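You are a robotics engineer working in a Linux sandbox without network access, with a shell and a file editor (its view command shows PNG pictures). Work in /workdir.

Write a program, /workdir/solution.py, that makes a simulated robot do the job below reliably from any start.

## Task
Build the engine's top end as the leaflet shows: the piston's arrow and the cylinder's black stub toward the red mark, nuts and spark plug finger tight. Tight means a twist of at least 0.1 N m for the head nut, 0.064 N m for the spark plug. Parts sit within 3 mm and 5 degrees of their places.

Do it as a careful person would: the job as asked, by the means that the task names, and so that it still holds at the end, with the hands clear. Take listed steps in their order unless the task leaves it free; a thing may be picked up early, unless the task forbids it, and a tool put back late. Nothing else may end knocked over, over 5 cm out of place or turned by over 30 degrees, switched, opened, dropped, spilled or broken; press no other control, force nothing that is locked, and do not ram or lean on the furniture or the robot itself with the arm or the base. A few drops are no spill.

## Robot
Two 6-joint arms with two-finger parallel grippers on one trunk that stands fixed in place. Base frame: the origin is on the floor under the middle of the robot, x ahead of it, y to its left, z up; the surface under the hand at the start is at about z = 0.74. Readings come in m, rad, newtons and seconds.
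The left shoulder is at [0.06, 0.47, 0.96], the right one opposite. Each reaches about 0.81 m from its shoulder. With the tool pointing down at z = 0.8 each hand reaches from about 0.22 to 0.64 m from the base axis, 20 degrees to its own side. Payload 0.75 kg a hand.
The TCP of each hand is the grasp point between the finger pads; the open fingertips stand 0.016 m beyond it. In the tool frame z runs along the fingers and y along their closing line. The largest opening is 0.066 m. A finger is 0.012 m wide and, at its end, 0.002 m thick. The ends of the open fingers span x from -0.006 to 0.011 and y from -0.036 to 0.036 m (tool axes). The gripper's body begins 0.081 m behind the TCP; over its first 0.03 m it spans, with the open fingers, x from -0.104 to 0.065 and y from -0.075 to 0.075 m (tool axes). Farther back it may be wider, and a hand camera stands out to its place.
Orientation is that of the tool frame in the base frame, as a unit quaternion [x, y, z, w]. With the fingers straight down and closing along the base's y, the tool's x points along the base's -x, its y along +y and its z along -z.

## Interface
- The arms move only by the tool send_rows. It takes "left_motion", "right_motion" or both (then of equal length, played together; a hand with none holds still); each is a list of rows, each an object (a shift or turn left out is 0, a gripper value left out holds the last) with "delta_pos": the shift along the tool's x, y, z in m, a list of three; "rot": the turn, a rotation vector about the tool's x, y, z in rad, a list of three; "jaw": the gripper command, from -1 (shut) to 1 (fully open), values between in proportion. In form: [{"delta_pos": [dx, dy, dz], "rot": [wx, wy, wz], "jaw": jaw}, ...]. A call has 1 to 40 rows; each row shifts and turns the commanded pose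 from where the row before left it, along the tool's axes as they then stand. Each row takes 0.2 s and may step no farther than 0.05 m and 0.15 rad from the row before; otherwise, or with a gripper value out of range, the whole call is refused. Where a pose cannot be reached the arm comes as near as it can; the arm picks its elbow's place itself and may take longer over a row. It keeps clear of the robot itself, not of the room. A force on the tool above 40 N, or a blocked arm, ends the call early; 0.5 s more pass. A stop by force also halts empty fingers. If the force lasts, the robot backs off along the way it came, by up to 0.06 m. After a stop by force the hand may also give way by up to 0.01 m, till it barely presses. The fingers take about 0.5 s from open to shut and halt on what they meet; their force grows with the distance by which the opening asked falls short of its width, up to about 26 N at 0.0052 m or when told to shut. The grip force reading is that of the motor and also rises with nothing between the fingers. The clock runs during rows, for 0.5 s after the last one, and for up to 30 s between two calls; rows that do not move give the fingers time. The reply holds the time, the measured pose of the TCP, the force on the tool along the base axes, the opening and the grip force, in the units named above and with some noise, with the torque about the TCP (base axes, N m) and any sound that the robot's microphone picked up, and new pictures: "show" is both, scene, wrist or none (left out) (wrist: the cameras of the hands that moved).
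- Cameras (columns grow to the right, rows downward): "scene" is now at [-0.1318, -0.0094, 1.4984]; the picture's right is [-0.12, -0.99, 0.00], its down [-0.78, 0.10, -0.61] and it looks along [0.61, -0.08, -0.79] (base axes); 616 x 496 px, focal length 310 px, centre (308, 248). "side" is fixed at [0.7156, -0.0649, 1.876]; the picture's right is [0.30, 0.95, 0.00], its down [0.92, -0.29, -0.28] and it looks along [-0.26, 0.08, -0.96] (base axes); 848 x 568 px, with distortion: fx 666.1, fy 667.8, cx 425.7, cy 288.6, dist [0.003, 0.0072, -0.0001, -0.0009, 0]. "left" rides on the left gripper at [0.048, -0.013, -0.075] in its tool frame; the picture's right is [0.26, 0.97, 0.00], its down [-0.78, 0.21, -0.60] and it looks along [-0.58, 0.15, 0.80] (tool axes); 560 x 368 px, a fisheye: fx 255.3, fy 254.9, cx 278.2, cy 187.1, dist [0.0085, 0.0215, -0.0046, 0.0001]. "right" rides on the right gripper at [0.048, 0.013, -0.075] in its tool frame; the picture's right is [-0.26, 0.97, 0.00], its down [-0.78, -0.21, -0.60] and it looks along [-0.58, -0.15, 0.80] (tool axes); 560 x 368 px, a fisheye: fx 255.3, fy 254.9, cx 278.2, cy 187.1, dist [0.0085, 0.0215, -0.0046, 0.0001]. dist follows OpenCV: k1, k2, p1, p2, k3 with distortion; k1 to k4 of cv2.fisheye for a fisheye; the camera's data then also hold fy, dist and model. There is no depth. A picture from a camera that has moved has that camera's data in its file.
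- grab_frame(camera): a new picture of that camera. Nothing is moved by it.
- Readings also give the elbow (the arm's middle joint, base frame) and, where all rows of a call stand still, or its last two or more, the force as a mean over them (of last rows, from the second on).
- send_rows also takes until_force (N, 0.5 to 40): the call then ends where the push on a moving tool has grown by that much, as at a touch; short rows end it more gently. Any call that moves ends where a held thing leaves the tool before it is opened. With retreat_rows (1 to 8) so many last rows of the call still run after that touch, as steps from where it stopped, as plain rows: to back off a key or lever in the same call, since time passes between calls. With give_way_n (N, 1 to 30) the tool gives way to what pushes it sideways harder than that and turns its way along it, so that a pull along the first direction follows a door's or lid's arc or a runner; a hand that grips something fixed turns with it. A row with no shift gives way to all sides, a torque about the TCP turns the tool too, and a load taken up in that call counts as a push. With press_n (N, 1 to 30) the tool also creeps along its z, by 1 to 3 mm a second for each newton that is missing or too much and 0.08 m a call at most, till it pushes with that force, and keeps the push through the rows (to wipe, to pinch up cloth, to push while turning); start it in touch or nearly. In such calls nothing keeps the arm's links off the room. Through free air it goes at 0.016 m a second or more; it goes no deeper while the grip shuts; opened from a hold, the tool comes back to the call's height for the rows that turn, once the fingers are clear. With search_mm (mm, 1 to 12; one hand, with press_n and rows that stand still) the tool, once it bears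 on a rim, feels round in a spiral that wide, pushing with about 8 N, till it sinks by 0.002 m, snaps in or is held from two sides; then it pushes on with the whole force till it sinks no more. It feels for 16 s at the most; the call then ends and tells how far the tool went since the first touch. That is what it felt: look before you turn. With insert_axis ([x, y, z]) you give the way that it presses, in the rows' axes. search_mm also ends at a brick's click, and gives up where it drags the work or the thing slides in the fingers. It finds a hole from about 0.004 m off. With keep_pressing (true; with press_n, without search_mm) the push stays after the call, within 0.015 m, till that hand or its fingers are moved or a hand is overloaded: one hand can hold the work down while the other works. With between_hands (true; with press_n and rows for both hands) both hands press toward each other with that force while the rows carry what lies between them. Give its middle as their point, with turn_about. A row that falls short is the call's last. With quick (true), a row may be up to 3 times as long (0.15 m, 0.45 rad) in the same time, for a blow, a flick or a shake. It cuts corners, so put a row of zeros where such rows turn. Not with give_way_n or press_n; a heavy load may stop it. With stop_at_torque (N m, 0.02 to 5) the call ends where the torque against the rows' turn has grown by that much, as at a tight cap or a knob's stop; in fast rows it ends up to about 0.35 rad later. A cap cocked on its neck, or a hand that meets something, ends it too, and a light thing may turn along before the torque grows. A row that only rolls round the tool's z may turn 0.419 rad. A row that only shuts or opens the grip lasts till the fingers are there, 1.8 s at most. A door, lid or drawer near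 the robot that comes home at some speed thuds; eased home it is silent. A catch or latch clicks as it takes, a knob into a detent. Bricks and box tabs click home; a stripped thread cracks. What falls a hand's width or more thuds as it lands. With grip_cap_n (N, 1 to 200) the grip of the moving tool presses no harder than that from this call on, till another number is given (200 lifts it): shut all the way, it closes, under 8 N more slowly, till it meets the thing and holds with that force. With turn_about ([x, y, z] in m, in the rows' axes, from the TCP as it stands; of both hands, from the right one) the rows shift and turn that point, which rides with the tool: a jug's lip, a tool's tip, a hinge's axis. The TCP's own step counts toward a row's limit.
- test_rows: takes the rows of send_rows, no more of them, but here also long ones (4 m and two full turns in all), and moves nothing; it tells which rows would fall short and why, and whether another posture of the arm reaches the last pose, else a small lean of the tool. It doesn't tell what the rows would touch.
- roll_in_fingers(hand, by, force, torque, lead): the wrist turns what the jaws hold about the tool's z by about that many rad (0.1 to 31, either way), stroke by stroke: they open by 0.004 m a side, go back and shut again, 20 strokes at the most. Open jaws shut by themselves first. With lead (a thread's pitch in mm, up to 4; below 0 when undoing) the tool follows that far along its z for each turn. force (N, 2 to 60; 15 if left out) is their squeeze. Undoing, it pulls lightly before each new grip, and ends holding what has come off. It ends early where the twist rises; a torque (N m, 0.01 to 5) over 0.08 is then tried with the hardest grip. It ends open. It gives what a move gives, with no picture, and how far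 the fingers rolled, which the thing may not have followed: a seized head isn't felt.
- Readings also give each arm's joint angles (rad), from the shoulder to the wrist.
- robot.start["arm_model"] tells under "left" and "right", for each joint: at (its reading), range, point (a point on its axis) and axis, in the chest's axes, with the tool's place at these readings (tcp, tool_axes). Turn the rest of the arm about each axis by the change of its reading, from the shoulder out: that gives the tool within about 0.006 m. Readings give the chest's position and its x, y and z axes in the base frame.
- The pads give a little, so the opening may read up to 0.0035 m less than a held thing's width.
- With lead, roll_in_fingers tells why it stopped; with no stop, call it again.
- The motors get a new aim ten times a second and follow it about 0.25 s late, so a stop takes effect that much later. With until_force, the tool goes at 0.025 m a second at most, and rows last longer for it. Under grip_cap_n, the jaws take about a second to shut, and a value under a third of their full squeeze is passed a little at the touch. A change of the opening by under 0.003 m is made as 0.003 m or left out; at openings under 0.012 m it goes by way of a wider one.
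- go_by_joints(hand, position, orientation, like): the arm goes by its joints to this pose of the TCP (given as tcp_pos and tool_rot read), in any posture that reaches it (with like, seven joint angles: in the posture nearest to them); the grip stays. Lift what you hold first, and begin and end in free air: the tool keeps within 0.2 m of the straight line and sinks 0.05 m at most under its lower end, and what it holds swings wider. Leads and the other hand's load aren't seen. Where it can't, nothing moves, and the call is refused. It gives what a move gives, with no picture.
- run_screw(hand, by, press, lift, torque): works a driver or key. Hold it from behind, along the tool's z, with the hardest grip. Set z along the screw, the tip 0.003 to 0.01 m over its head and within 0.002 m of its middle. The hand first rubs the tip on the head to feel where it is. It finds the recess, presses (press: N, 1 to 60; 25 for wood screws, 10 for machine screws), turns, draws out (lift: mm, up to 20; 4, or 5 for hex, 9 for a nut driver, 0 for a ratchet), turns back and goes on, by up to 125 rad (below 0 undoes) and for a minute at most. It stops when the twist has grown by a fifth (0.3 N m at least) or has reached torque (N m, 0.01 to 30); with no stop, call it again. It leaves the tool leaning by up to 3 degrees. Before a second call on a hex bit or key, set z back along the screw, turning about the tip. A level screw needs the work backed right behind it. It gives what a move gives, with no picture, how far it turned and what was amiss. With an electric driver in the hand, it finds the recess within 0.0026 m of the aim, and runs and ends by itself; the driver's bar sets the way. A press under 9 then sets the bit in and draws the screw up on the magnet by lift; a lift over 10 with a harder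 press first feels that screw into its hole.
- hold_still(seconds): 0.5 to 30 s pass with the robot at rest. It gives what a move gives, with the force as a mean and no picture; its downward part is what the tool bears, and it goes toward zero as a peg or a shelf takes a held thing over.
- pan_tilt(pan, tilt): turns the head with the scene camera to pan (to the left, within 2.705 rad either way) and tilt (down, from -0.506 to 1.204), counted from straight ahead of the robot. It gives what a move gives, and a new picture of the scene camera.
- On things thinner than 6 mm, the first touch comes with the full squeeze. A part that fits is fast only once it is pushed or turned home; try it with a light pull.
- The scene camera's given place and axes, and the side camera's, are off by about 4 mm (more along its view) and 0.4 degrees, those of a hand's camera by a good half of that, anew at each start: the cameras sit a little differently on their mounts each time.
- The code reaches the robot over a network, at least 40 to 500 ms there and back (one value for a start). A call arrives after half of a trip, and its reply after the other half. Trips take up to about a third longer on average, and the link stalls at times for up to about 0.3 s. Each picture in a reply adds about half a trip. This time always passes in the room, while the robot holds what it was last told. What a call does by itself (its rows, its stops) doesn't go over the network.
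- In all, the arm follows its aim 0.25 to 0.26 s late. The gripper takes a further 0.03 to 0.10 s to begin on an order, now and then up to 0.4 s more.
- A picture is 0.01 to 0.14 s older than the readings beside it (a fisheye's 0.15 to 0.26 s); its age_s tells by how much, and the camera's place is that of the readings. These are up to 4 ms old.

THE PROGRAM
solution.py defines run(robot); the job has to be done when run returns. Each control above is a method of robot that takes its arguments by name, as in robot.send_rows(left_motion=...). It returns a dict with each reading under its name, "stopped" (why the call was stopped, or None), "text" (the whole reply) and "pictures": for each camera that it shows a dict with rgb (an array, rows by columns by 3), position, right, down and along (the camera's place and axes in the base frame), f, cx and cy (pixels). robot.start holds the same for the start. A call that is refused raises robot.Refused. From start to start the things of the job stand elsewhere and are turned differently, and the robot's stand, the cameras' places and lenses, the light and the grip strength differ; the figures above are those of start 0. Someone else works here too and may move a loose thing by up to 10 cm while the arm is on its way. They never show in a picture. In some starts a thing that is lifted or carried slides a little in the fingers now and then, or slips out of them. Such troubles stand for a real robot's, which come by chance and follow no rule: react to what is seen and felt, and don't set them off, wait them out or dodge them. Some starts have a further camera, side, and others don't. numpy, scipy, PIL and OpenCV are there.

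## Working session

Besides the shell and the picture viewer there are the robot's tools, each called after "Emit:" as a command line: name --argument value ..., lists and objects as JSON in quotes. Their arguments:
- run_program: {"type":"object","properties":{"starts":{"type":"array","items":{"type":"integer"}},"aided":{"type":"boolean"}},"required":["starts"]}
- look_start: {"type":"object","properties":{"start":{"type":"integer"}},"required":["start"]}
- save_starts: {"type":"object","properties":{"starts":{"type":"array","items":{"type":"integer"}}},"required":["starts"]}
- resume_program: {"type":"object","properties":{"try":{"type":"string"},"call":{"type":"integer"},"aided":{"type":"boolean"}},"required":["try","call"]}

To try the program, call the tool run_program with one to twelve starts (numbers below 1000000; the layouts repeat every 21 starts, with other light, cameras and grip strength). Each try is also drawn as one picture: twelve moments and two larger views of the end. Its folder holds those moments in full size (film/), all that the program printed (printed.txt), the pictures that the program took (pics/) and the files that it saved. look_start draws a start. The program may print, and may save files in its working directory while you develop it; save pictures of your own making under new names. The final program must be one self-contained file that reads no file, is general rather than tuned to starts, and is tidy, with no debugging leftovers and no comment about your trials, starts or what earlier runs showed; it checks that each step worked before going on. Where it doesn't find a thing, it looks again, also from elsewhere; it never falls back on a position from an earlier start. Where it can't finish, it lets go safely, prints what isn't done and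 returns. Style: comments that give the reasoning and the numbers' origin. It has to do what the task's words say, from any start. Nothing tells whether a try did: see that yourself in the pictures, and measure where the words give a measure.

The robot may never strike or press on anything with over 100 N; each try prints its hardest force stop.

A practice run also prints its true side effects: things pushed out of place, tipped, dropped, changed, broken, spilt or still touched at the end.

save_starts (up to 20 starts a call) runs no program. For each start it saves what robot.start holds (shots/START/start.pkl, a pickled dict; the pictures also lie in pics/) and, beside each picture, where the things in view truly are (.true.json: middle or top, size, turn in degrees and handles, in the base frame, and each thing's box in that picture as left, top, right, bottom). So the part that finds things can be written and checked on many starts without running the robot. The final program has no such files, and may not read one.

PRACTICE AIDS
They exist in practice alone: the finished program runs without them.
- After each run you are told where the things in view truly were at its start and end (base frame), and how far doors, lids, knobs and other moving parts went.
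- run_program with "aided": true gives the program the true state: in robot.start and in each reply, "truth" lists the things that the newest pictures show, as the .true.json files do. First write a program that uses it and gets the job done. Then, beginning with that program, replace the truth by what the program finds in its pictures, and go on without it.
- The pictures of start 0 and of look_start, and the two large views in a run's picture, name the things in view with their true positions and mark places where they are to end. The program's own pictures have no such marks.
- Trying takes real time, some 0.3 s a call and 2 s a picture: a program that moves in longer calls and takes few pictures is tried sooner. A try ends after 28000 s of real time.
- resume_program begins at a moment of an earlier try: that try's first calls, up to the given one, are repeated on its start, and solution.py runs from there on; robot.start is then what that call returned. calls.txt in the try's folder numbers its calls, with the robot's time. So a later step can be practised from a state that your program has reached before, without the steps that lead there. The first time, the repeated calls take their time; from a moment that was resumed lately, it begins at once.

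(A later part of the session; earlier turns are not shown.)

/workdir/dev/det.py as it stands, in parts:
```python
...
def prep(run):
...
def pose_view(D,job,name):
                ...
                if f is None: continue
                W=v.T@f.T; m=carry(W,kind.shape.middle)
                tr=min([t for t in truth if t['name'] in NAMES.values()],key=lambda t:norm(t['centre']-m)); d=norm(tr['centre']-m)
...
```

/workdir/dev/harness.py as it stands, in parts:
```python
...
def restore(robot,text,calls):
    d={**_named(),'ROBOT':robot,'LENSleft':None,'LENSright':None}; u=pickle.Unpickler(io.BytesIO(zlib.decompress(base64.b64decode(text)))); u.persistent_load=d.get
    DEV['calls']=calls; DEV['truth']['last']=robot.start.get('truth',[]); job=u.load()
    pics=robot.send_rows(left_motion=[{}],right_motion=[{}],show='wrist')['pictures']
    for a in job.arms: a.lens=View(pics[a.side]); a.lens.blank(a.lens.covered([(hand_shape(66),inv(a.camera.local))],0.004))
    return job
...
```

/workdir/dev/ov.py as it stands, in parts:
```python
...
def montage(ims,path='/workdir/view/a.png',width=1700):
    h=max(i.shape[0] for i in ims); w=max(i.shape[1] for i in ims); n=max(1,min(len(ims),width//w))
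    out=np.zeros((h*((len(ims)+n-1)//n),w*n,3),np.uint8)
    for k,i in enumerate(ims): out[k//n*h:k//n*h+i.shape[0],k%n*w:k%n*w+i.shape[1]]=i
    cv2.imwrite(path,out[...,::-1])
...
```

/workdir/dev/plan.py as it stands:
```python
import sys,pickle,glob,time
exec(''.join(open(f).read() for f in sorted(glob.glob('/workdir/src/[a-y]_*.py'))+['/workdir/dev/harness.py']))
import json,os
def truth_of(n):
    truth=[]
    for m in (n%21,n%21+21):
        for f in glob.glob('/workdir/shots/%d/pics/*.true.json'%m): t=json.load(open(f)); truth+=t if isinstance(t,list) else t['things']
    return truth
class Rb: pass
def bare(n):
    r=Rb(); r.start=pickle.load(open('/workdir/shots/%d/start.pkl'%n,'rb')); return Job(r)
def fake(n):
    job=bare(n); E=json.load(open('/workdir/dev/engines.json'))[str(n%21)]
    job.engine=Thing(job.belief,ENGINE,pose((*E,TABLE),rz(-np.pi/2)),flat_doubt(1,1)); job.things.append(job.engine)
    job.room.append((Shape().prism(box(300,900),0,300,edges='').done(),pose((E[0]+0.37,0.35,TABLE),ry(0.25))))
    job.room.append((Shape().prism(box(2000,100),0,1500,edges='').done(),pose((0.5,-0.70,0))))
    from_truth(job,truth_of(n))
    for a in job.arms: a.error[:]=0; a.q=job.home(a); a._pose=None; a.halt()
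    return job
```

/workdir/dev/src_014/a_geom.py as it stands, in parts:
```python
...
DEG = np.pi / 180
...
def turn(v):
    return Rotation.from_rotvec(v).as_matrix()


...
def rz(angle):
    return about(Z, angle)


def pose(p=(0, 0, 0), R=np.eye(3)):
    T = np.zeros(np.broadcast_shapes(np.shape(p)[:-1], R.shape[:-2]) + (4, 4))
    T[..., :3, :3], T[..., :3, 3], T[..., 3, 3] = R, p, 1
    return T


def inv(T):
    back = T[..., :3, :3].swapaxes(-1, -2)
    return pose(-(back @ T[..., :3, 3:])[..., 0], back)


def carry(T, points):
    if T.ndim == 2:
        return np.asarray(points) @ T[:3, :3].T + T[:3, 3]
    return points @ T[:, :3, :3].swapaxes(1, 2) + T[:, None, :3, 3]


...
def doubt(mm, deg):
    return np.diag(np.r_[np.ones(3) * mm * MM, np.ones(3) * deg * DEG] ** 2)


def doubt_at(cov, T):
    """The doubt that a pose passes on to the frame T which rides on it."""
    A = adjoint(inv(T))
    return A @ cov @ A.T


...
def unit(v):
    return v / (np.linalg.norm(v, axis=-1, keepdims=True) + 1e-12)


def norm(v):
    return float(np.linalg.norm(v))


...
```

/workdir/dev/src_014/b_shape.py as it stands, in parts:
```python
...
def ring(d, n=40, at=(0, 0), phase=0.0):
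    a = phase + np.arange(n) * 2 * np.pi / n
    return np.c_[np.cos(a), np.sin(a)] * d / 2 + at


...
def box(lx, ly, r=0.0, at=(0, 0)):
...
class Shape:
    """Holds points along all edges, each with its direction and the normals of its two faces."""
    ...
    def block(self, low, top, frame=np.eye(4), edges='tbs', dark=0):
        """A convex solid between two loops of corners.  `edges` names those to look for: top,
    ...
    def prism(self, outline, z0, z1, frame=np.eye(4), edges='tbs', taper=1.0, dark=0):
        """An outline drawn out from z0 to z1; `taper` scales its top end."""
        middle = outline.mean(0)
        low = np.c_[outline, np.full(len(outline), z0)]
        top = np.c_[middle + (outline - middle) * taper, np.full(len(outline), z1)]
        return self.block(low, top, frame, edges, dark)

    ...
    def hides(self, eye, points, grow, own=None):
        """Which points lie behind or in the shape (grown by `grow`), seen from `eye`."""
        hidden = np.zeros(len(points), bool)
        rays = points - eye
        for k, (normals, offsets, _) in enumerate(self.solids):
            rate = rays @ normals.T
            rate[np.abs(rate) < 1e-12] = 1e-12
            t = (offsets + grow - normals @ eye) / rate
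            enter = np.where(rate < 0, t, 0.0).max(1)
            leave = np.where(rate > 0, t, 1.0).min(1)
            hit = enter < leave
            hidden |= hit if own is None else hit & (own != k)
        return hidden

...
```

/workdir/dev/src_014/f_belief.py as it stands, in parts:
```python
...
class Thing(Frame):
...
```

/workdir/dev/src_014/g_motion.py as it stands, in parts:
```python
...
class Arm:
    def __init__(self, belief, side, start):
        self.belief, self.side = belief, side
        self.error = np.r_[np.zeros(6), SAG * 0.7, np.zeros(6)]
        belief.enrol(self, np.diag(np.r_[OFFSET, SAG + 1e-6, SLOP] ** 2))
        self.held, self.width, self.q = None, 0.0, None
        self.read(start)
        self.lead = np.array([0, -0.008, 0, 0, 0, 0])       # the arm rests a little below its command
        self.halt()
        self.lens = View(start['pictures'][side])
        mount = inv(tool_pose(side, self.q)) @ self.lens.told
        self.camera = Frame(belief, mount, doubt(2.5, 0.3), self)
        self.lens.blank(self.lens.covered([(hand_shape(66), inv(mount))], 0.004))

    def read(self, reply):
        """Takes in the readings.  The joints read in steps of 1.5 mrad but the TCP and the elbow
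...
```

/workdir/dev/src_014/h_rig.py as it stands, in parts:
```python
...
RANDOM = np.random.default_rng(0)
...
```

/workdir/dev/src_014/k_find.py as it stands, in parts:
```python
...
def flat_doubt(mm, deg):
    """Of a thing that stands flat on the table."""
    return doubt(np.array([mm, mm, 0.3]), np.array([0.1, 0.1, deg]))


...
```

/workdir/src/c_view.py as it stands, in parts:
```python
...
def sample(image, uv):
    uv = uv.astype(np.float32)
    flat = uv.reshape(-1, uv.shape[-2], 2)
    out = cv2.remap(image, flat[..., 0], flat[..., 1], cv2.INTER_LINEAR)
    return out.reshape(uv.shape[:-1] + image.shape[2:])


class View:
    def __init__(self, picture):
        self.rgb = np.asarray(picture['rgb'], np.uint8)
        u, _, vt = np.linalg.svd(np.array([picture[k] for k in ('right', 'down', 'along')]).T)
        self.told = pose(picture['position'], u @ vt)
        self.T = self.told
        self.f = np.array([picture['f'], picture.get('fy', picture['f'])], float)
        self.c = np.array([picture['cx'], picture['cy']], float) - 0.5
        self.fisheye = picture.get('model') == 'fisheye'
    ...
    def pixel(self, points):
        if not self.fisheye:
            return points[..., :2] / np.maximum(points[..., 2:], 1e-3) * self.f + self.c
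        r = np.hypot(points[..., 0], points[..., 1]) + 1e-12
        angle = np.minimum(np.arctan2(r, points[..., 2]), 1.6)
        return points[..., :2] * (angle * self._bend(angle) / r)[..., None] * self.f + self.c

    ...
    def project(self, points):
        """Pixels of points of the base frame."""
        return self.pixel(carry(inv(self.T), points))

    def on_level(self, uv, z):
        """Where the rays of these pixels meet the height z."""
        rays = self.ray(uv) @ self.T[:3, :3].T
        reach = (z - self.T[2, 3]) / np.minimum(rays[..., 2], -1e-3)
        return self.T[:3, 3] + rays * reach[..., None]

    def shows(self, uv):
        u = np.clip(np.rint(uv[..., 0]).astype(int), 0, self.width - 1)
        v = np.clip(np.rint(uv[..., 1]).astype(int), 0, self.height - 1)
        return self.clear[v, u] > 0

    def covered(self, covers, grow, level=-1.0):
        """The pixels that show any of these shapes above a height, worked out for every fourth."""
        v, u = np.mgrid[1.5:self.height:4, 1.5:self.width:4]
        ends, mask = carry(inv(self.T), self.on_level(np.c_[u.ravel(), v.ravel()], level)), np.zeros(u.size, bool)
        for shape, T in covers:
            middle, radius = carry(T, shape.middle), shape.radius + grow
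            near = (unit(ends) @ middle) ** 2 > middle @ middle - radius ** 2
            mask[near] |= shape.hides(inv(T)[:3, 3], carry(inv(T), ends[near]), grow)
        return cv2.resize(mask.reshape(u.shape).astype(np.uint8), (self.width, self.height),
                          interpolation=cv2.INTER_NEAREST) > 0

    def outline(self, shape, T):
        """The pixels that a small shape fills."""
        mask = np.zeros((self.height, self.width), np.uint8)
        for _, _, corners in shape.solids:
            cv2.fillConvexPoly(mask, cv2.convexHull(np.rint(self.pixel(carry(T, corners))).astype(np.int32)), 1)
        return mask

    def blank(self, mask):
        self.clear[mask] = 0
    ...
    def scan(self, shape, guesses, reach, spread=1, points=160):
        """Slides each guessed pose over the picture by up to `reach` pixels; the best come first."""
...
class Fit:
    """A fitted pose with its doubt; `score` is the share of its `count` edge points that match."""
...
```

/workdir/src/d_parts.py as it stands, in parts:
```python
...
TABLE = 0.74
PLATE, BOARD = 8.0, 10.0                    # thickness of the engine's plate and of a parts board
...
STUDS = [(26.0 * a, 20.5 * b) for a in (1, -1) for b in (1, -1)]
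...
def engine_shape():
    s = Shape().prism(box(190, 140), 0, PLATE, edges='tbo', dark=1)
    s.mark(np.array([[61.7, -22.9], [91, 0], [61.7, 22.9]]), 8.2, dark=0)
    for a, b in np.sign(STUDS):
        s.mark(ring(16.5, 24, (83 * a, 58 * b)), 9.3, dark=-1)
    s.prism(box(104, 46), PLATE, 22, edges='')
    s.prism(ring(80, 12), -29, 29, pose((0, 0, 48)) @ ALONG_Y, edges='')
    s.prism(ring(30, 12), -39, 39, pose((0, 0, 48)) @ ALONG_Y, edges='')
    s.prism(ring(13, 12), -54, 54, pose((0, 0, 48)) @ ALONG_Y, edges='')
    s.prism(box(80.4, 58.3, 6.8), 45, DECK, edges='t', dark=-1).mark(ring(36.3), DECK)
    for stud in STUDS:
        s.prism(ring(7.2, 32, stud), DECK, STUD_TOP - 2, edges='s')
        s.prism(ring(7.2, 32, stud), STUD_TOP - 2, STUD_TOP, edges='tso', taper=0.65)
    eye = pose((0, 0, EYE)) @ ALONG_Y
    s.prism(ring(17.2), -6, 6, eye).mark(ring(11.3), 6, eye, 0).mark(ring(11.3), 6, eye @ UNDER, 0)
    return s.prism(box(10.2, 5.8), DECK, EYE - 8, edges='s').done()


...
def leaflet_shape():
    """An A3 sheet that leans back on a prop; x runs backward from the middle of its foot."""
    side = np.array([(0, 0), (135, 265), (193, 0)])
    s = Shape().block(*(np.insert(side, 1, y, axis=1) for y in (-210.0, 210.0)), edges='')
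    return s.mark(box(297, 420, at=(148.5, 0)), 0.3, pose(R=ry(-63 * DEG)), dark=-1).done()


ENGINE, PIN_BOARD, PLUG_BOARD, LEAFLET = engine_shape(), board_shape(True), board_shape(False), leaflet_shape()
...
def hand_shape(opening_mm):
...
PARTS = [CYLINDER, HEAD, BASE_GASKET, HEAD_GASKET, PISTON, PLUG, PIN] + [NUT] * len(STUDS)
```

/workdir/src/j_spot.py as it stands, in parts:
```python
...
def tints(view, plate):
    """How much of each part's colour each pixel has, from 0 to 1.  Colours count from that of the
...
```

```bash
cd /workdir; cat > dev/det2.py <<'E'
exec(open('/workdir/dev/det.py').read().split("if __name__=='__main__':\n  ims")[0])
ims=[]
for run in sys.argv[1:]:
    run='014_start'+run; D,job,truth=prep(run)
    t=[t for t in truth if 'leaflet' in t['name']][0]; job.things.append(Thing(job.belief,LEAFLET,pose((*t['centre'][:2],TABLE),rz((t['yaw']+90)*DEG))@pose((-0.0965,0,0)),flat_doubt(2,1)))
    E=job.engine.T[:3,3]
    for name in [l.split()[3] for l in open('runs/%s/notes.txt'%run) if 'SWEEP' in l][:6]:
        v=pose_view(D,job,name)
        unknown=v.covered(v.covers,0.004,TABLE+0.016)|(v.clear==0)
        uv=np.dstack(np.meshgrid(np.arange(v.width),np.arange(v.height))); ground=v.on_level(uv,TABLE)
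        unknown|=(ground[...,0]<E[0]-0.215)|(ground[...,1]<-0.62)|(ground[...,0]>0.85)|(ground[...,1]>0.55)
        plate=v.covered([(ENGINE,inv(v.T)@job.engine.T)],0.002)&~unknown
        T=tints(v,plate); im=v.rgb*0.8; im[unknown]=im[unknown]*0.6+[60,0,60]
        for k,c in dict(grey=(0,255,255),green=(0,255,0),brass=(255,255,0),copper=(255,0,0)).items():
            w=(T[k]*~unknown)[...,None]*0.7; im=im*(1-w)+w*np.array(c)
        ims.append(im.astype(np.uint8))
montage(ims)
E
python dev/det2.py 1 6
```

```text
(no output)
```

View /workdir/view/a.png

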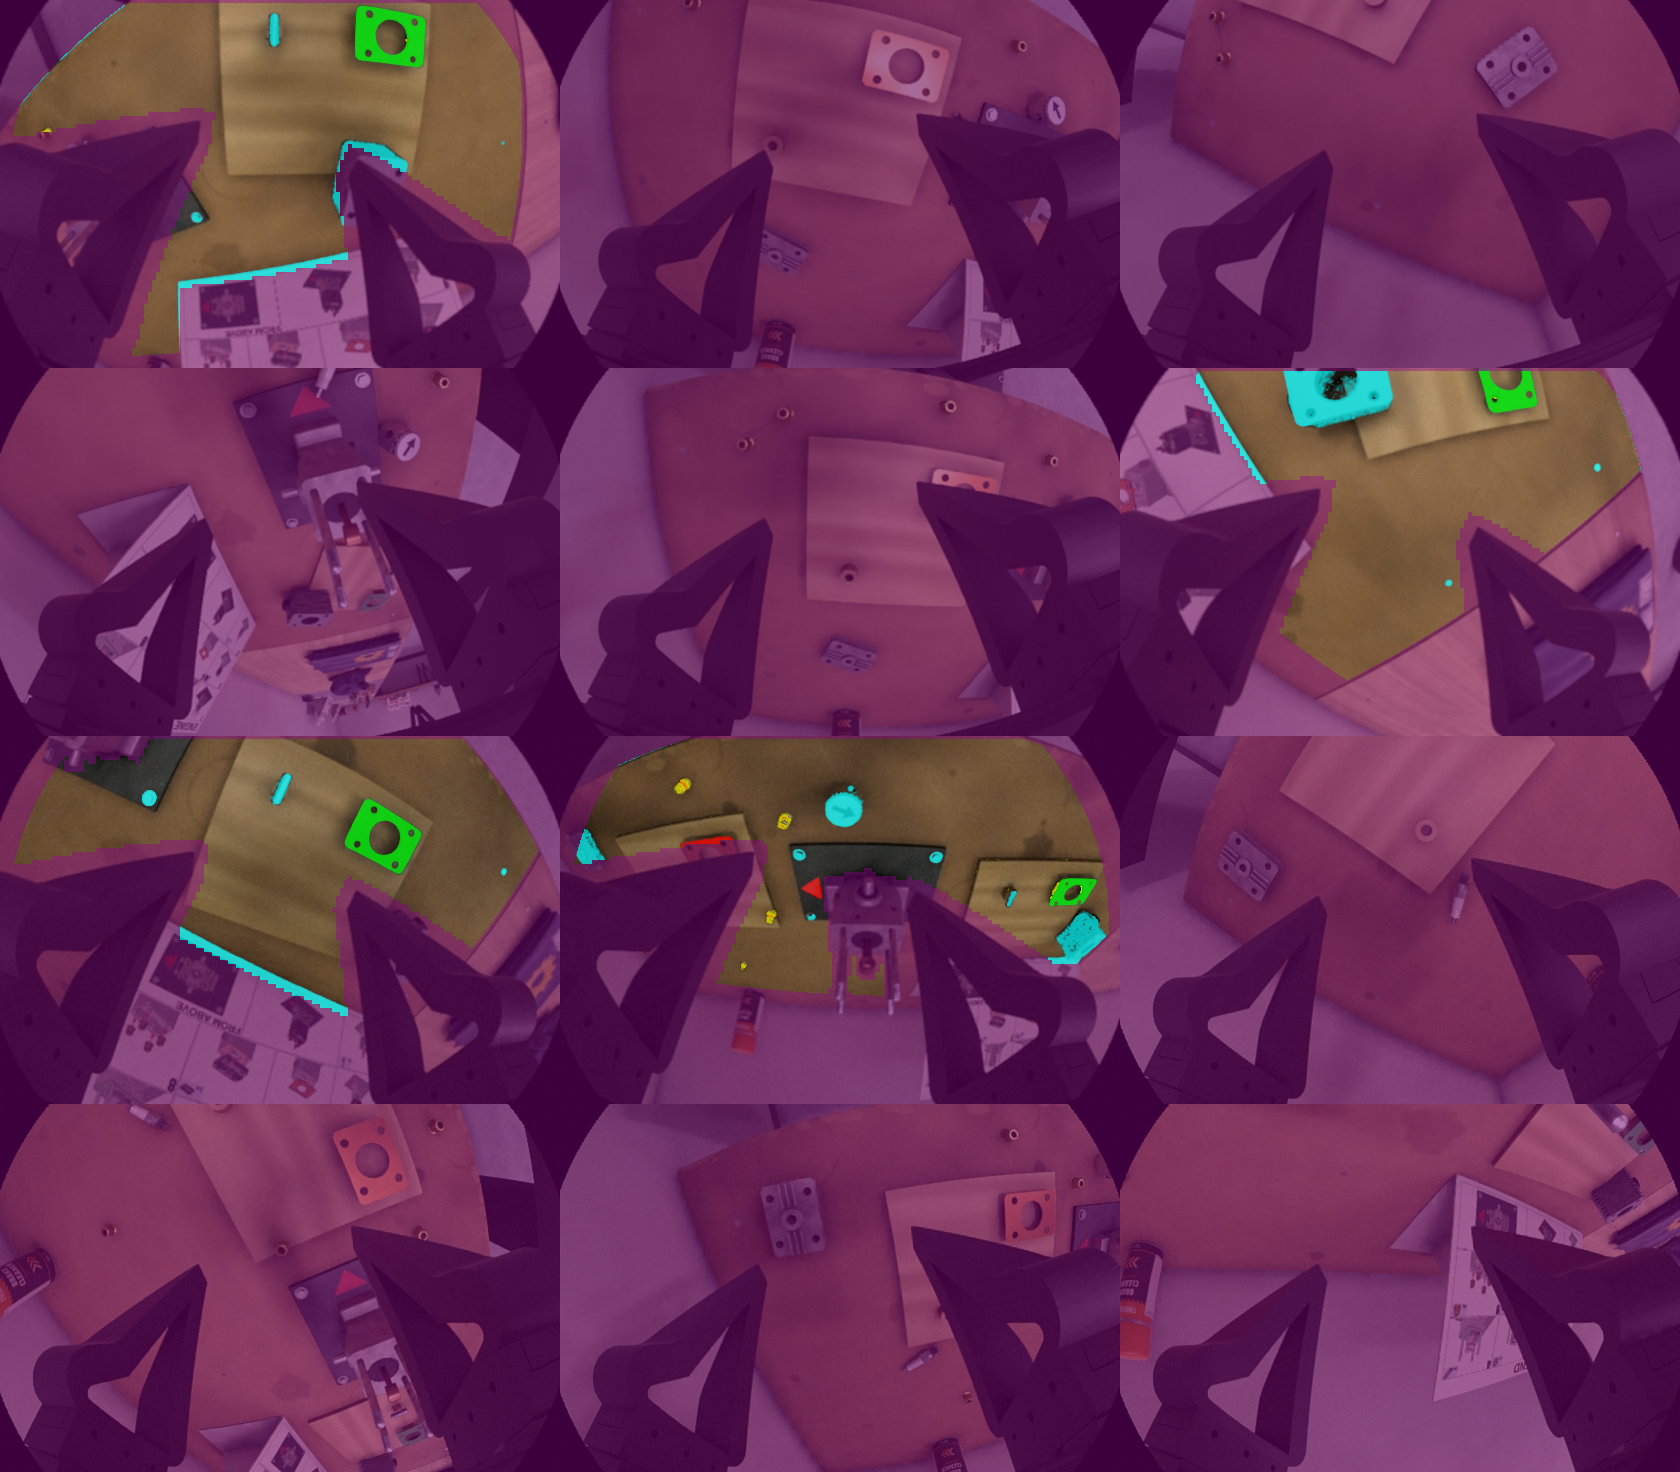

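```bash
cd /workdir; python - <<'E'
p='src/b_shape.py'; s=open(p).read()
s=s.replace("""            hit = enter < leave
""","""            hit = (enter < leave) & (enter > 0)         # a camera isn't hidden by its own housing
""")
open(p,'w').write(s)

p='src/c_view.py'; s=open(p).read()
a=s.index('    def covered('); b=s.index('    def outline(')
s=s[:a]+'''    def covered(self, covers, margin, level=-1.0):
        """The pixels within a margin of these shapes, as far as they stand above a height."""
        v, u = np.mgrid[1.5:self.height:4, 1.5:self.width:4]
        ends = carry(inv(self.T), self.on_level(np.c_[u.ravel(), v.ravel()], level))
        mask = np.zeros(u.size, np.uint8)
        for shape, T in covers:
            middle = carry(T, shape.middle)
            near = (unit(ends) @ middle) ** 2 > middle @ middle - shape.radius ** 2
            mask[near] |= shape.hides(inv(T)[:3, 3], carry(inv(T), ends[near]), 0.0)
        return grown(cv2.resize(mask.reshape(u.shape), (self.width, self.height),
                                interpolation=cv2.INTER_NEAREST), margin)

'''+s[b:]
s=s.replace('''class View:''','''def grown(mask, pixels):
    return cv2.dilate(mask.astype(np.uint8), np.ones((2 * pixels + 1,) * 2)) > 0


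class View:''')
s=s.replace("        return mask\n\n    def blank","        return mask > 0\n\n    def blank")
open(p,'w').write(s)

p='src/g_motion.py'; s=open(p).read()
s=s.replace("self.lens.covered([(hand_shape(66), inv(mount))], 0.004)","self.lens.covered([(hand_shape(66), inv(mount))], 12)")
open(p,'w').write(s)
p='dev/harness.py'; s=open(p).read()
s=s.replace("inv(a.camera.local))],0.004)","inv(a.camera.local))],12)")
open(p,'w').write(s)

p='src/d_parts.py'; s=open(p).read()
s=s.replace("""    s.prism(box(104, 46), PLATE, 22, edges='')
""","""    for a, b in np.sign(STUDS):
        s.prism(ring(12, 12, (83 * a, 58 * b)), PLATE, 15, edges='')
    s.prism(box(104, 46), PLATE, 22, edges='')
""")
s=s.replace("""    side = np.array([(0, 0), (135, 265), (193, 0)])
    s = Shape().block(*(np.insert(side, 1, y, axis=1) for y in (-210.0, 210.0)), edges='')""","""    side = np.array([(-10, 0), (130, 275), (200, 0)])
    s = Shape().block(*(np.insert(side, 1, y, axis=1) for y in (-215, 215)), edges='')""")
open(p,'w').write(s)
E
cat > src/j_spot.py <<'E'

# ----------------------------------------------------------------------------------------------
# Telling parts in a picture: colour says where to try, and a part's edges and outline must fit.
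# ----------------------------------------------------------------------------------------------

LYING_DOUBT = doubt(8, 8)       # of a loose part's middle, before it has been measured
SIGHT = 0.42                    # m; farther from a hand's camera a nut is under 10 pixels wide


def ramp(value, low, high):
    return np.clip((value - low) / (high - low), 0, 1)


def blobs(mask, least):
    """The pixels of each connected patch that has at least so many."""
    count, labels, stats, _ = cv2.connectedComponentsWithStats(mask.astype(np.uint8))
    return [np.argwhere(labels == k)[:, ::-1] for k in range(1, count) if stats[k, 4] >= least]


def hues(view):
    """Redness and blueness against green, which don't change with the light's strength, and the
    pixels that may be wood."""
    logs = np.log(view.soft + 12)
    red, blue = logs[..., 0] - logs[..., 1], logs[..., 2] - logs[..., 1]
    return red, blue, (red > 0.1) & (blue < -0.18) & (view.clear > 0)


def middle_height(shape):
    """About how high a loose part's middle lies, on the table, a board or its rest."""
    return TABLE + max(0.018, 0.005 + (shape.high - shape.low).min() / 2)


class Tints:
    """How much of each part's colour each pixel of the table has, from 0 to 1.

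    Colours count from that of the wood, which takes out the camera's cast.  On the engine's dark
    plate, metal is what is bright.  Pixels that show known things, or no table, are `taken`.
    """

    def __init__(self, view, bounds, engine):
        self.view, self.bounds = view, bounds
        ground = view.on_level(np.dstack(np.meshgrid(range(view.width), range(view.height))), TABLE)[..., :2]
        self.taken = view.covered(view.covers, 4, TABLE + 0.012) | (view.clear == 0)
        self.taken |= ((ground < bounds[0]) | (ground > bounds[1] + 0.1)).any(2)
        plate = view.covered([(ENGINE, inv(view.T) @ engine)], 3) & ~self.taken
        red, blue, wood = hues(view)
        if wood.any():
            red, blue = red - np.median(red[wood]), blue - np.median(blue[wood])
        grey, bright = ramp(blue, 0.1, 0.22), view.soft.mean(2)
        if plate.any():
            grey[plate] *= ramp(bright[plate] / np.percentile(bright[plate], 35), 1.3, 1.7)
        self.maps = {'grey': grey, 'green': ramp(-red, 0.33, 0.48),
                     'brass': ramp(-blue - red, 0.15, 0.35) * (blue < -0.1),
                     'copper': ramp(red - np.maximum(blue, 0), 0.08, 0.18) * (red < 0.6)}

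    def of(self, kind):
        return (self.maps[kind.colour] * ~self.taken).astype(np.float32)

    def peaks(self, kind):
        """Places where a patch of a part's colour lies that is about as large as the part."""
        x, y = np.meshgrid(*(np.arange(a, b, 0.003) for a, b in self.bounds.T))
        places, radius = np.dstack([x, y, np.full_like(x, middle_height(kind.shape))]), kind.shape.radius / 0.003
        tint = sample(self.of(kind), self.view.project(places))
        _, labels, stats, _ = cv2.connectedComponentsWithStats(grown(tint > 0.4, 1).astype(np.uint8))
        size = np.bincount(labels.ravel(), tint.ravel()) / radius ** 2
        blurred = cv2.GaussianBlur(tint * ((size > 0.25) & (size < 3.5))[labels], (0, 0), radius / 2)
        top = (blurred == cv2.dilate(blurred, np.ones((9, 9)))) & (blurred > 0.1)
        top &= np.linalg.norm(places - self.view.T[:3, 3], axis=2) < SIGHT
        return places[top][np.argsort(-blurred[top])][:5]

    def in_sight(self, shape, T):
        """Whether all of a shape is in the picture, and little of it is hidden."""
        return (norm(T[:3, 3]) < SIGHT and self.view.shows(self.view.pixel(carry(T, shape.corners))).all()
                and self.taken[self.view.outline(shape, T)].mean() < 0.3)

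    def filling(self, kind, T):
        """The share of a part's outline that has its colour, less the colour that spills out."""
        inside, tint = self.view.outline(kind.shape, T), self.of(kind)
        spill = tint[grown(inside, int(np.sqrt(inside.sum()) / 2)) & ~grown(inside, 2)].sum()
        return float((tint[inside].sum() - spill) / ((inside & ~self.taken).sum() + 1))

    def recognise(self, kind, place):
        """The best fit of a part near a place.  It is tried all ways that it may lie, and then
        tilted, for it may rest on an edge."""
        view, shape, centred = self.view, kind.shape, pose(kind.shape.middle)
        view.covers, pixels = [], view.f[0] / norm(place - view.T[:3, 3])       # to a metre
        spread = int(shape.radius * pixels > 40) + 1
        found = view.scan(shape, inv(view.T) @ pose(place) @ kind.rests,
                          int((0.006 + shape.radius / 4) * pixels), spread)
        for degrees, spread in ((9, spread), (4, 1)):
            tilted = [T @ centred @ pose(R=turn(v)) @ inv(centred)
                      for _, T in found[:8] for v in RANDOM.normal(0, degrees * DEG, (5, 3))]
            found = view.scan(shape, [T for _, T in found[:8]] + tilted, 4, spread)
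        fits = [view.fit(shape, T, doubt_at(doubt(4, 8), inv(centred)), width=1.7) for _, T in found[:6]]
        fit = max(fits, key=lambda f: f.score + 0.3 * self.filling(kind, f.T), default=Fit(None, None, 0.0, 0))
        # A part's own shape scores 0.45 to 0.9, another's 0.4 at most unless it fills the patch badly.
        fit.good = fit.score > 0.43 and self.filling(kind, fit.T) > 0.25 and self.in_sight(shape, fit.T)
        return fit
E
python - <<'E'
p='/workdir/dev/det.py'; s=open(p).read()
a=s.index("        unknown=v.covered"); b=s.index("                W=v.T@f.T")
s=s[:a]+'''        T=Tints(v,np.array([(E[0]-0.215,-0.62),(0.75,0.5)]),job.engine.T)
        for kind in PARTS[:8]:
            for place in T.peaks(kind):
                f=T.recognise(kind,place)
                if f.T is None: continue
                f.contrast=T.filling(kind,f.T)*T.in_sight(kind.shape,f.T)
'''+s[b:]
s=s.replace("-0.0965,0,0","-0.0965,0,0")
open(p,'w').write(s)
open('/workdir/dev/detsum.py','w').write('''import collections
R=[l.split() for l in open('/tmp/d.txt')]
for k in 'cylinder head base_gasket head_gasket piston plug pin nut'.split():
    ok=sorted((float(r[4]),float(r[5])) for r in R if r[2]==k and r[3]=='OK' and float(r[5])!=0)
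    print(k,len(ok),'OK lowest',sorted(ok)[:5],sorted(ok,key=lambda a:a[1])[:5])
    no=sorted(([float(r[4]),float(r[5]),r[0],r[1],r[6],r[7],r[8],r[-2]] for r in R if r[2]==k and r[3]=='NO' and float(r[5])>0.1),key=lambda a:-a[0]*a[1])
    for a in no[:6]: print('    NO',*a)
    print('   per start',dict(collections.Counter(r[0] for r in R if r[2]==k and r[3]=='OK' and float(r[5])>0.25 and float(r[4])>0.43)))
''')
E
(time python dev/det.py 0 1 2 3 > /tmp/d1.txt) 2>&1 | grep "real\|Error" & python dev/det.py 5 6 8 13 > /tmp/d2.txt; wait; cat /tmp/d1.txt /tmp/d2.txt > /tmp/d.txt; wc -l /tmp/d.txt; python dev/detsum.py
```

```text
real	1m13.747s
717 /tmp/d.txt
cylinder 18 OK lowest [(0.58, 0.83), (0.7, 0.87), (0.71, 0.8), (0.73, 0.92), (0.75, 0.94)] [(0.82, 0.74), (0.71, 0.8), (0.58, 0.83), (0.7, 0.87), (0.79, 0.87)]
    NO 0.37 0.71 0 044_right n209 d10 cylinder_head z12
    NO 0.35 0.75 0 052_right n191 d6 cylinder_head z24
    NO 0.39 0.65 0 024_right n184 d13 cylinder_head z9
    NO 0.41 0.56 2 024_right n153 d12 cylinder_head z11
    NO 0.37 0.62 13 031_right n185 d30 cylinder_head z21
    NO 0.33 0.69 1 029_right n192 d24 cylinder_head z23
   per start {'0': 3, '1': 2, '2': 1, '3': 2, '5': 3, '6': 2, '8': 4, '13': 1}
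head 19 OK lowest [(0.4, 0.68), (0.47, 0.92), (0.56, 0.96), (0.59, 0.77), (0.62, 0.97)] [(0.71, 0.65), (0.4, 0.68), (0.59, 0.77), (0.72, 0.8), (0.72, 0.87)]
    NO 0.32 0.66 6 038_left n216 d16 finned_cylinder z33
    NO 0.28 0.58 5 031_left n222 d26 finned_cylinder z21
    NO 0.25 0.61 13 031_right n245 d6 finned_cylinder z33
    NO 0.25 0.59 5 053_left n272 d13 finned_cylinder z35
    NO 0.34 0.42 5 035_left n223 d28 finned_cylinder z15
    NO 0.26 0.54 0 035_left n222 d26 finned_cylinder z6
   per start {'0': 3, '1': 3, '2': 2, '3': 2, '5': 1, '6': 3, '8': 3, '13': 1}
base_gasket 16 OK lowest [(0.4, 0.6), (0.48, 0.61), (0.56, 0.7), (0.71, 0.66), (0.73, 0.67)] [(0.4, 0.6), (0.48, 0.61), (0.81, 0.65), (0.71, 0.66), (0.73, 0.67)]
    NO 0.36 0.29 13 031_right n93 d31 green_base_gasket z12
   per start {'0': 3, '1': 2, '2': 2, '3': 3, '5': 2, '6': 1, '8': 2}
head_gasket 20 OK lowest [(0.62, 0.65), (0.62, 0.71), (0.63, 0.71), (0.71, 0.7), (0.72, 0.71)] [(0.9, 0.17), (0.89, 0.25), (0.82, 0.26), (0.89, 0.54), (0.85, 0.6)]
    NO 0.4 0.17 6 026_left n114 d29 copper_head_gasket z7
   per start {'0': 4, '1': 1, '2': 2, '3': 1, '5': 2, '6': 4, '8': 3, '13': 1}
piston 23 OK lowest [(0.38, 0.48), (0.51, 0.88), (0.53, 0.61), (0.55, 0.82), (0.57, 0.85)] [(0.64, 0.21), (0.6, 0.42), (0.58, 0.45), (0.59, 0.45), (0.38, 0.48)]
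    NO 0.55 0.51 8 024_right n58 d22 cylinder_head z23
    NO 0.42 0.49 5 044_right n65 d29 copper_head_gasket z21
    NO 0.45 0.44 6 031_right n58 d88 head_nut z27
    NO 0.43 0.33 1 038_left n51 d17 spark_plug z29
    NO 0.35 0.3 5 044_right n49 d21 spark_plug z16
    NO 0.28 0.33 2 044_right n70 d35 cylinder_head z15
   per start {'0': 3, '1': 3, '2': 2, '3': 3, '5': 4, '6': 2, '8': 2, '13': 2}
plug 22 OK lowest [(0.4, 0.69), (0.41, 0.63), (0.45, 0.73), (0.45, 0.88), (0.47, 0.82)] [(0.59, 0.53), (0.41, 0.63), (0.59, 0.68), (0.4, 0.69), (0.6, 0.7)]
    NO 0.42 0.71 1 051_right n52 d7 piston z17
    NO 0.46 0.45 3 037_left n44 d13 wrist_pin z16
    NO 0.39 0.4 0 048_right n41 d22 piston z17
    NO 0.42 0.36 2 048_right n49 d25 copper_head_gasket z19
    NO 0.37 0.39 6 040_left n40 d10 wrist_pin z17
    NO 0.37 0.35 3 026_right n68 d12 wrist_pin z15
   per start {'0': 2, '1': 2, '2': 3, '3': 2, '5': 4, '6': 3, '8': 3, '13': 1}
pin 16 OK lowest [(0.49, 0.66), (0.57, 0.6), (0.62, 0.54), (0.62, 0.69), (0.62, 0.86)] [(0.63, 0.46), (0.62, 0.54), (0.66, 0.56), (0.75, 0.59), (0.57, 0.6)]
    NO 0.73 0.82 6 047_right n26 d14 spark_plug z19
    NO 0.69 0.82 1 038_left n22 d5 spark_plug z17
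    NO 0.71 0.76 5 044_right n20 d21 spark_plug z17
    NO 0.67 0.78 5 040_right n21 d14 spark_plug z19
    NO 0.63 0.77 6 029_right n27 d13 spark_plug z20
    NO 0.71 0.67 1 047_right n22 d14 spark_plug z18
   per start {'0': 1, '1': 3, '3': 3, '5': 2, '6': 3, '8': 4}
nut 96 OK lowest [(0.42, 0.56), (0.43, 0.53), (0.43, 0.63), (0.45, 0.55), (0.45, 0.59)] [(0.75, 0.21), (0.71, 0.32), (0.62, 0.35), (0.63, 0.38), (0.69, 0.38)]
    NO 0.48 0.59 13 031_right n34 d21 head_nut z19
    NO 0.46 0.53 6 042_left n21 d20 head_nut z19
    NO 0.43 0.54 13 031_right n27 d22 head_nut z17
    NO 0.54 0.32 0 042_right n33 d21 head_nut z21
    NO 0.5 0.15 3 037_left n22 d41 green_base_gasket z15
    NO 0.48 0.11 2 028_right n24 d24 green_base_gasket z12
   per start {'0': 12, '1': 12, '2': 15, '3': 11, '5': 14, '6': 15, '8': 11, '13': 2}
```

```bash
cd /workdir; for r in 0 2 3 6 8 13; do echo "--- $r"; grep -v "  fit\|settle\|SWEEP\|advance\|align" runs/014_start$r/notes.txt | cut -c1-230 | tail -14; done; cat dev/t1.py
```

```text
--- 0
 275  648 push 0 [-0.171 -0.639 -0.172] TRUE [  2.  -5. 126.] yaw 90.0 tilt 90 est-true [-10.1   2.2  -0.9]
 277  652 pushed TRUE [  2.  -5. 126.] yaw 90.0 tilt 90 est-true [ 4.8  1.6 -0.2]
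 277  652 SNAP pin
 277  652 ===== cylinder
 283  672 fetch cylinder direct inf 0.4893 [0.6336345697528333, inf] TRUE [-317.   96.   32.] yaw -52.0 tilt 7 est-true [ 2.7  4.6 -0.8]
 283  672 relay left 5.034 at[ 8.  0. 39.] az0 p50 [ 0.329 -0.2    0.74 ] -60
 295  695 grip cylinder left at[ 8.  0. 39.] az0 p50 width 0.0577 off [-0.6 -0.2 1.0 0.2 -0.1 0.2] [-1.5 0.9 2.1 0.1 -0.3 0.1]
 297  700 route fails at 0.025 left [[-0.127  0.567  1.763 -1.224  0.636  1.707]
 [-1.228  1.044  0.886  0.393  0.369 -0.485]] [0.03 0.03]
 301  714 STOPPED stopped in row 7 (left hand): the force on the tool passed its limit at 40 N (the readings are from after the stop); the commanded pose is now the measured one
 301  714 TEXT stops so far: 1, the hardest at 40 N
 301  714 TEXT stopped in row 7 (left hand): the force on the tool passed its limit at 40 N (the readings are from after the stop); the commanded pose is now the measured one
 301  714 TROUBLE stopped in row 7 (left hand): the force on the tool passed its limit at 40 N (the readings are from after the stop); the commanded pose is now the measured one
 301  714 END cpu 39.14
--- 2
 127  317 grip piston right at[-1.  1. 27.] az130 p50 width 0.0344 off [-0.5 0.2 0.8 -0.0 0.2 -0.0] [-0.8 0.4 1.1 0.0 0.5 0.2]
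 130  323 bring piston 2.371
 139  358 enter piston (0, 0) short 6.467 [-0.6 1.4 -1.5 0.4 0.3 -0.1] TRUE [  1.  -1. 149.] yaw -90.0 tilt 1 est-true [2.7 1.4 0.6]
 143  368 enter piston (0, 0) short 6.548 [-1.0 1.9 -1.5 0.4 0.3 0.1] TRUE [  1.  -0. 149.] yaw -90.0 tilt 3 est-true [2.1 1.9 0.7]
 155  407 enter piston (0, 0.9) short 8.571 [-0.5 2.7 0.6 0.4 0.5 -0.1] TRUE [  0.   1. 151.] yaw -91.0 tilt 1 est-true [1.9 0.4 0.7]
 162  427 enter piston (0, -0.9) short -1.181 [0.3 -0.7 -9.2 0.2 0.1 0.1] TRUE [  1.  -2. 141.] yaw -91.0 tilt 1 est-true [1.6 0.7 1. ]
 164  431 sunk -0.001422 [0.1 -0.4 3.2 0.1 0.1 0.3] TRUE [  1.  -2. 129.] yaw -91.0 tilt 1 est-true [1.9 0.9 0.8]
 168  439 placed [-0.0 -0.6 -0.0 0.1 -0.5 1.2] TRUE [  1.  -2. 126.] yaw -89.0 tilt 0 est-true [1.6 1.3 0.6]
 168  439 SNAP piston
 168  439 ===== pin
 173  453 fetch pin direct inf 0.3221 [inf, inf] TRUE [-204.  -96.   26.] yaw -102.0 tilt 90 est-true [ 1.2  0.  -1.7]
 173  453 TROUBLE no grip on the pin
 173  453 EXC Trouble('no grip on the pin') at fetch:1558 < bring:1601 < fit_pin:1716 < <lambda>:2026 < main:2038 < run:1996
 173  453 END cpu 24.48
--- 3
 136  337 put at [0.5 1.4 1.6 0.0 -0.1 -0.1]
 143  353 fetch piston direct 1.871 1.413 [0.7728451794835188, 0.2931619174430811] TRUE [  66. -167.   17.] yaw -46.0 tilt 0 est-true [-2.2  0.9  0.9]
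 155  383 grip piston right at[-1.  2. 27.] az130 p65 width 0.0347 off [0.2 -0.3 -0.6 0.3 0.1 0.3] [0.3 -1.1 -0.1 0.3 0.2 0.3]
 158  388 bring piston 1.252
 169  426 enter piston (0, 0) short -0.6423 [-0.1 -0.5 -8.6 -0.5 -0.6 0.5] TRUE [ -0.   2. 142.] yaw -90.0 tilt 0 est-true [-2.2  0.1  0.3]
 171  429 sunk 0.0005733 [-0.6 0.0 3.9 -0.1 -0.3 -0.4] TRUE [ -0.   2. 130.] yaw -90.0 tilt 1 est-true [-1.8  0.5  0.3]
 175  436 placed [0.4 -0.5 -0.8 -0.5 -0.8 -0.5] TRUE [ -0.   2. 126.] yaw -90.0 tilt 0 est-true [-2.2 -0.4 -0.4]
 175  436 SNAP piston
 175  436 ===== pin
 180  452 fetch pin direct 1.313 0.3906 [0.8928368438061633, inf] TRUE [-226.  -88.   26.] yaw -105.0 tilt 90 est-true [-1.  -0.4  0. ]
 190  472 grip pin left at[-9.  0. -2.] az0 p50 width 0.0088 off [0.8 -0.3 -0.1 0.2 -0.0 0.2] [-0.1 -0.7 0.5 0.4 -0.2 0.0]
 193  477 TROUBLE the pin isn't to be seen in the fingers
 193  477 EXC Trouble("the pin isn't to be seen in the fingers") at check_hold:1459 < bring:1602 < fit_pin:1716 < <lambda>:2026 < main:2038 < run:1996
 193  477 END cpu 27.06
--- 6
 104  264 sunk 0.001182 [-0.3 -0.7 8.8 0.3 0.4 0.6] TRUE [  3.  -0. 101.] yaw 90.0 tilt 1 est-true [0.8 2.7 0.7]
 108  272 placed [0.0 -0.4 0.3 0.3 -0.4 0.6] TRUE [ 4. -0. 93.] yaw 91.0 tilt 0 est-true [0.6 4.  0.3]
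 108  272 SNAP gasket
 108  272 ===== piston
 109  277 route fails at 0.025 right [[ 0.614  0.6    1.36   0.6    0.926 -1.293]
 [ 1.147  0.541  1.784 -0.471  0.668  1.316]] [0.005 0.02 ]
 113  291 fetch piston direct 5.102 1.441 [0.305186697131649, 0.29733882259923083] TRUE [  27. -129.   17.] yaw 66.0 tilt 0 est-true [0.8 0.9 0.2]
 113  291 relay left 2.46 at[-0. -1. 26.] az-100 p30 [0.294 0.    0.74 ] -45
 125  322 grip piston left at[-0. -1. 26.] az-100 p30 width 0.0344 off [0.1 0.8 -0.3 -0.2 0.2 -0.3] [-0.9 0.1 0.3 -0.2 0.1 0.0]
 127  327 STOPPED stopped in row 7 (left hand): the held thing left the tool; the commanded pose is now the measured one
 127  327 TEXT stopped in row 7 (left hand): the held thing left the tool; the commanded pose is now the measured one
 127  327 TROUBLE stopped in row 7 (left hand): the held thing left the tool; the commanded pose is now the measured one
 127  327 EXC Stopped('stopped in row 7 (left hand): the held thing left the tool; the commanded pose is now the measured one') at send:1024 < send:1952 < slide:1043 < take:1435 < fetch:1564 < bring:1601
 127  327 END cpu 20.08
--- 8
 189  488 sunk -0.001097 [0.6 0.5 3.0 0.1 -0.4 -0.1] TRUE [  2.  -1. 129.] yaw -90.0 tilt 0 est-true [1.3 1.7 0.3]
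 193  495 placed [0.7 0.0 -0.1 0.1 -0.3 0.1] TRUE [  2.  -2. 126.] yaw -90.0 tilt 0 est-true [1.9 1.7 0.2]
 193  495 SNAP piston
 193  495 ===== pin
 198  512 fetch pin direct 1.429 0.4515 [0.9105640725316758, inf] TRUE [-241.  -98.   27.] yaw -93.0 tilt 90 est-true [0.1 0.7 0.3]
 209  532 grip pin left at[-9.  0. -2.] az0 p45 width 0.0084 off [0.5 -0.1 0.0 -0.1 -0.4 0.2] [0.5 -0.7 0.5 -0.0 -0.2 -0.1]
 212  538 bring pin 0.3785
 212  538 route fails at 0.025 left [[-1.221  0.49   1.952  1.182  0.773 -2.101]
 [-1.176  0.916  1.345 -0.738 -0.627 -0.829]] [0.025 0.017]
 216  551 hole [  0.628 -17.822 125.272] [0.6 -0.1 -0.1 -0.1 -0.1 0.2]
 227  584 enter pin (0, 0) short 3.603 [3.4 -0.2 -1.8 0.6 0.7 -0.0] TRUE [  4. -32. 125.] yaw -94.0 tilt 91 est-true [1.7 1.2 0.2]
 235  602 TROUBLE the pin isn't to be seen in the fingers
 235  602 EXC Trouble("the pin isn't to be seen in the fingers") at check_hold:1459 < enter:1668 < fit_pin:1722 < <lambda>:2026 < main:2038 < run:1996
 235  602 END cpu 31.55
--- 13
   3    5 engine [ 0.457 -0.044  0.74 ] -89.95
  12   26 TEXT left hand out of reach, approached as far as the arm can: row 5 (row 5: the arm can't take that pose from this posture; short by 0.033 m and 0.087 rad)
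  12   26 cal left [-0.387 -0.622  0.265  0.862  1.432 -2.289] [ 0.     0.853 -0.378  4.551  4.945 -0.   ] [ 0.457 -0.045  0.74 ]
  21   52 cal right [-0.642 -0.568 -0.333  1.133  2.655 -4.659] [0.    0.563 3.244 5.765 0.934 0.   ] [ 0.456 -0.045  0.74 ]
  33   76 TEXT left hand out of reach, approached as far as the arm can: row 7 (row 7: the arm is stretched; short by 0.019 m and 0.052 rad)
  35   79 STOPPED stopped in row 4 (left hand): the force on the tool passed its limit at 42 N (the readings are from after the stop); the commanded pose is now the measured one
  35   79 TEXT stops so far: 1, the hardest at 42 N
  35   79 TEXT stopped in row 4 (left hand): the force on the tool passed its limit at 42 N (the readings are from after the stop); the commanded pose is now the measured one
  35   79 EXC Stopped('stopped in row 4 (left hand): the force on the tool passed its limit at 42 N (the readings are from after the stop); the commanded pose is now the measured one') at send:1024 < send:1952 < travel:1133 < swee
  35   79 END cpu 6.386
exec(open('/workdir/dev/plan.py').read())
E={n:[0.463,-0.045] for n in range(21)}
for k in (8,10,12,16): E[k]=[0.463,-0.145]
for k in (14,15): E[k]=[0.463,-0.095]
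for k in (3,4,20): E[k]=[0.513,-0.095]
for k in (2,17): E[k]=[0.563,-0.045]
json.dump(E,open('dev/engines.json','w'))
for n in (0,8,14,3,2):
    job=fake(n); t0=time.time(); out=[]
    part=lambda k:[t for t in job.things if t.kind is k][0]
    for t in job.things:
        if t.kind is not None: t.local=shifted(t.local,[0,0,-1])
    for kind,seat,drop in ((BASE_GASKET,DECK,8),(PISTON,EYE-PIN_HOLE,-1),(PIN,0,0),(CYLINDER,DECK+SHEET,-1),(HEAD_GASKET,DECK+SHEET+54,8),(HEAD,DECK+2*SHEET+54,-1)):
        th=part(kind); res=[]
        for arm in job.arms:
            if kind is PIN:
                seats=shifted(pose(EYE*MM*Z,rz(np.pi/2)),-0.0175*Y)@PIN.turns; c=job.goal_costs(arm,th,seats,0.032*Y).min(0)
            else: c=job.goal_costs(arm,th,pose((seat+drop)*MM*Z)@kind.turns,-(STUD_TOP+15-seat-drop)*MM*Z).min(0)+kind.costs
            res.append('%s %.1f n%d %s'%(arm.side[0],c.min(),np.isfinite(c).sum(),grip_name(kind.grips[c.argmin()])))
        print(n,kind.name,res)
        th.set(pose(seat*MM*Z) if kind is not PIN else pose(EYE*MM*Z,rz(np.pi/2)),doubt(1,1),job.engine)
    for kind,ats,a,b in ((NUT,STUDS,STUD_TOP,162.6),(PLUG,[(0,0)],169.1,158.9)):
        for i,at in enumerate(ats):
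            th=[t for t in job.things if t.kind is kind and t.parent is None][0]
            g=np.flatnonzero((kind.costs==0)&(kind.grips[:,1,1]>0.99)); res=[]
            for arm in job.arms:
                arcs,h=job.best_stroke(arm,th,pose(np.r_[at,a]*MM),pose(np.r_[at,b]*MM),kind.grips[g],kind.widths[g])
                for l in (0,1):
                    k,gg=np.unravel_index(arcs[l].argmin(),arcs[l].shape)
                    res.append('%s%d %.1f h%.0f %s'%(arm.side[0],l,arcs[l].min(),h[k]/DEG,grip_name(kind.grips[g[gg]])[-8:]))
            print(n,kind.name,at,res)
            th.set(pose(np.r_[at,b]*MM),doubt(1,1),job.engine)
    print(time.time()-t0)
```

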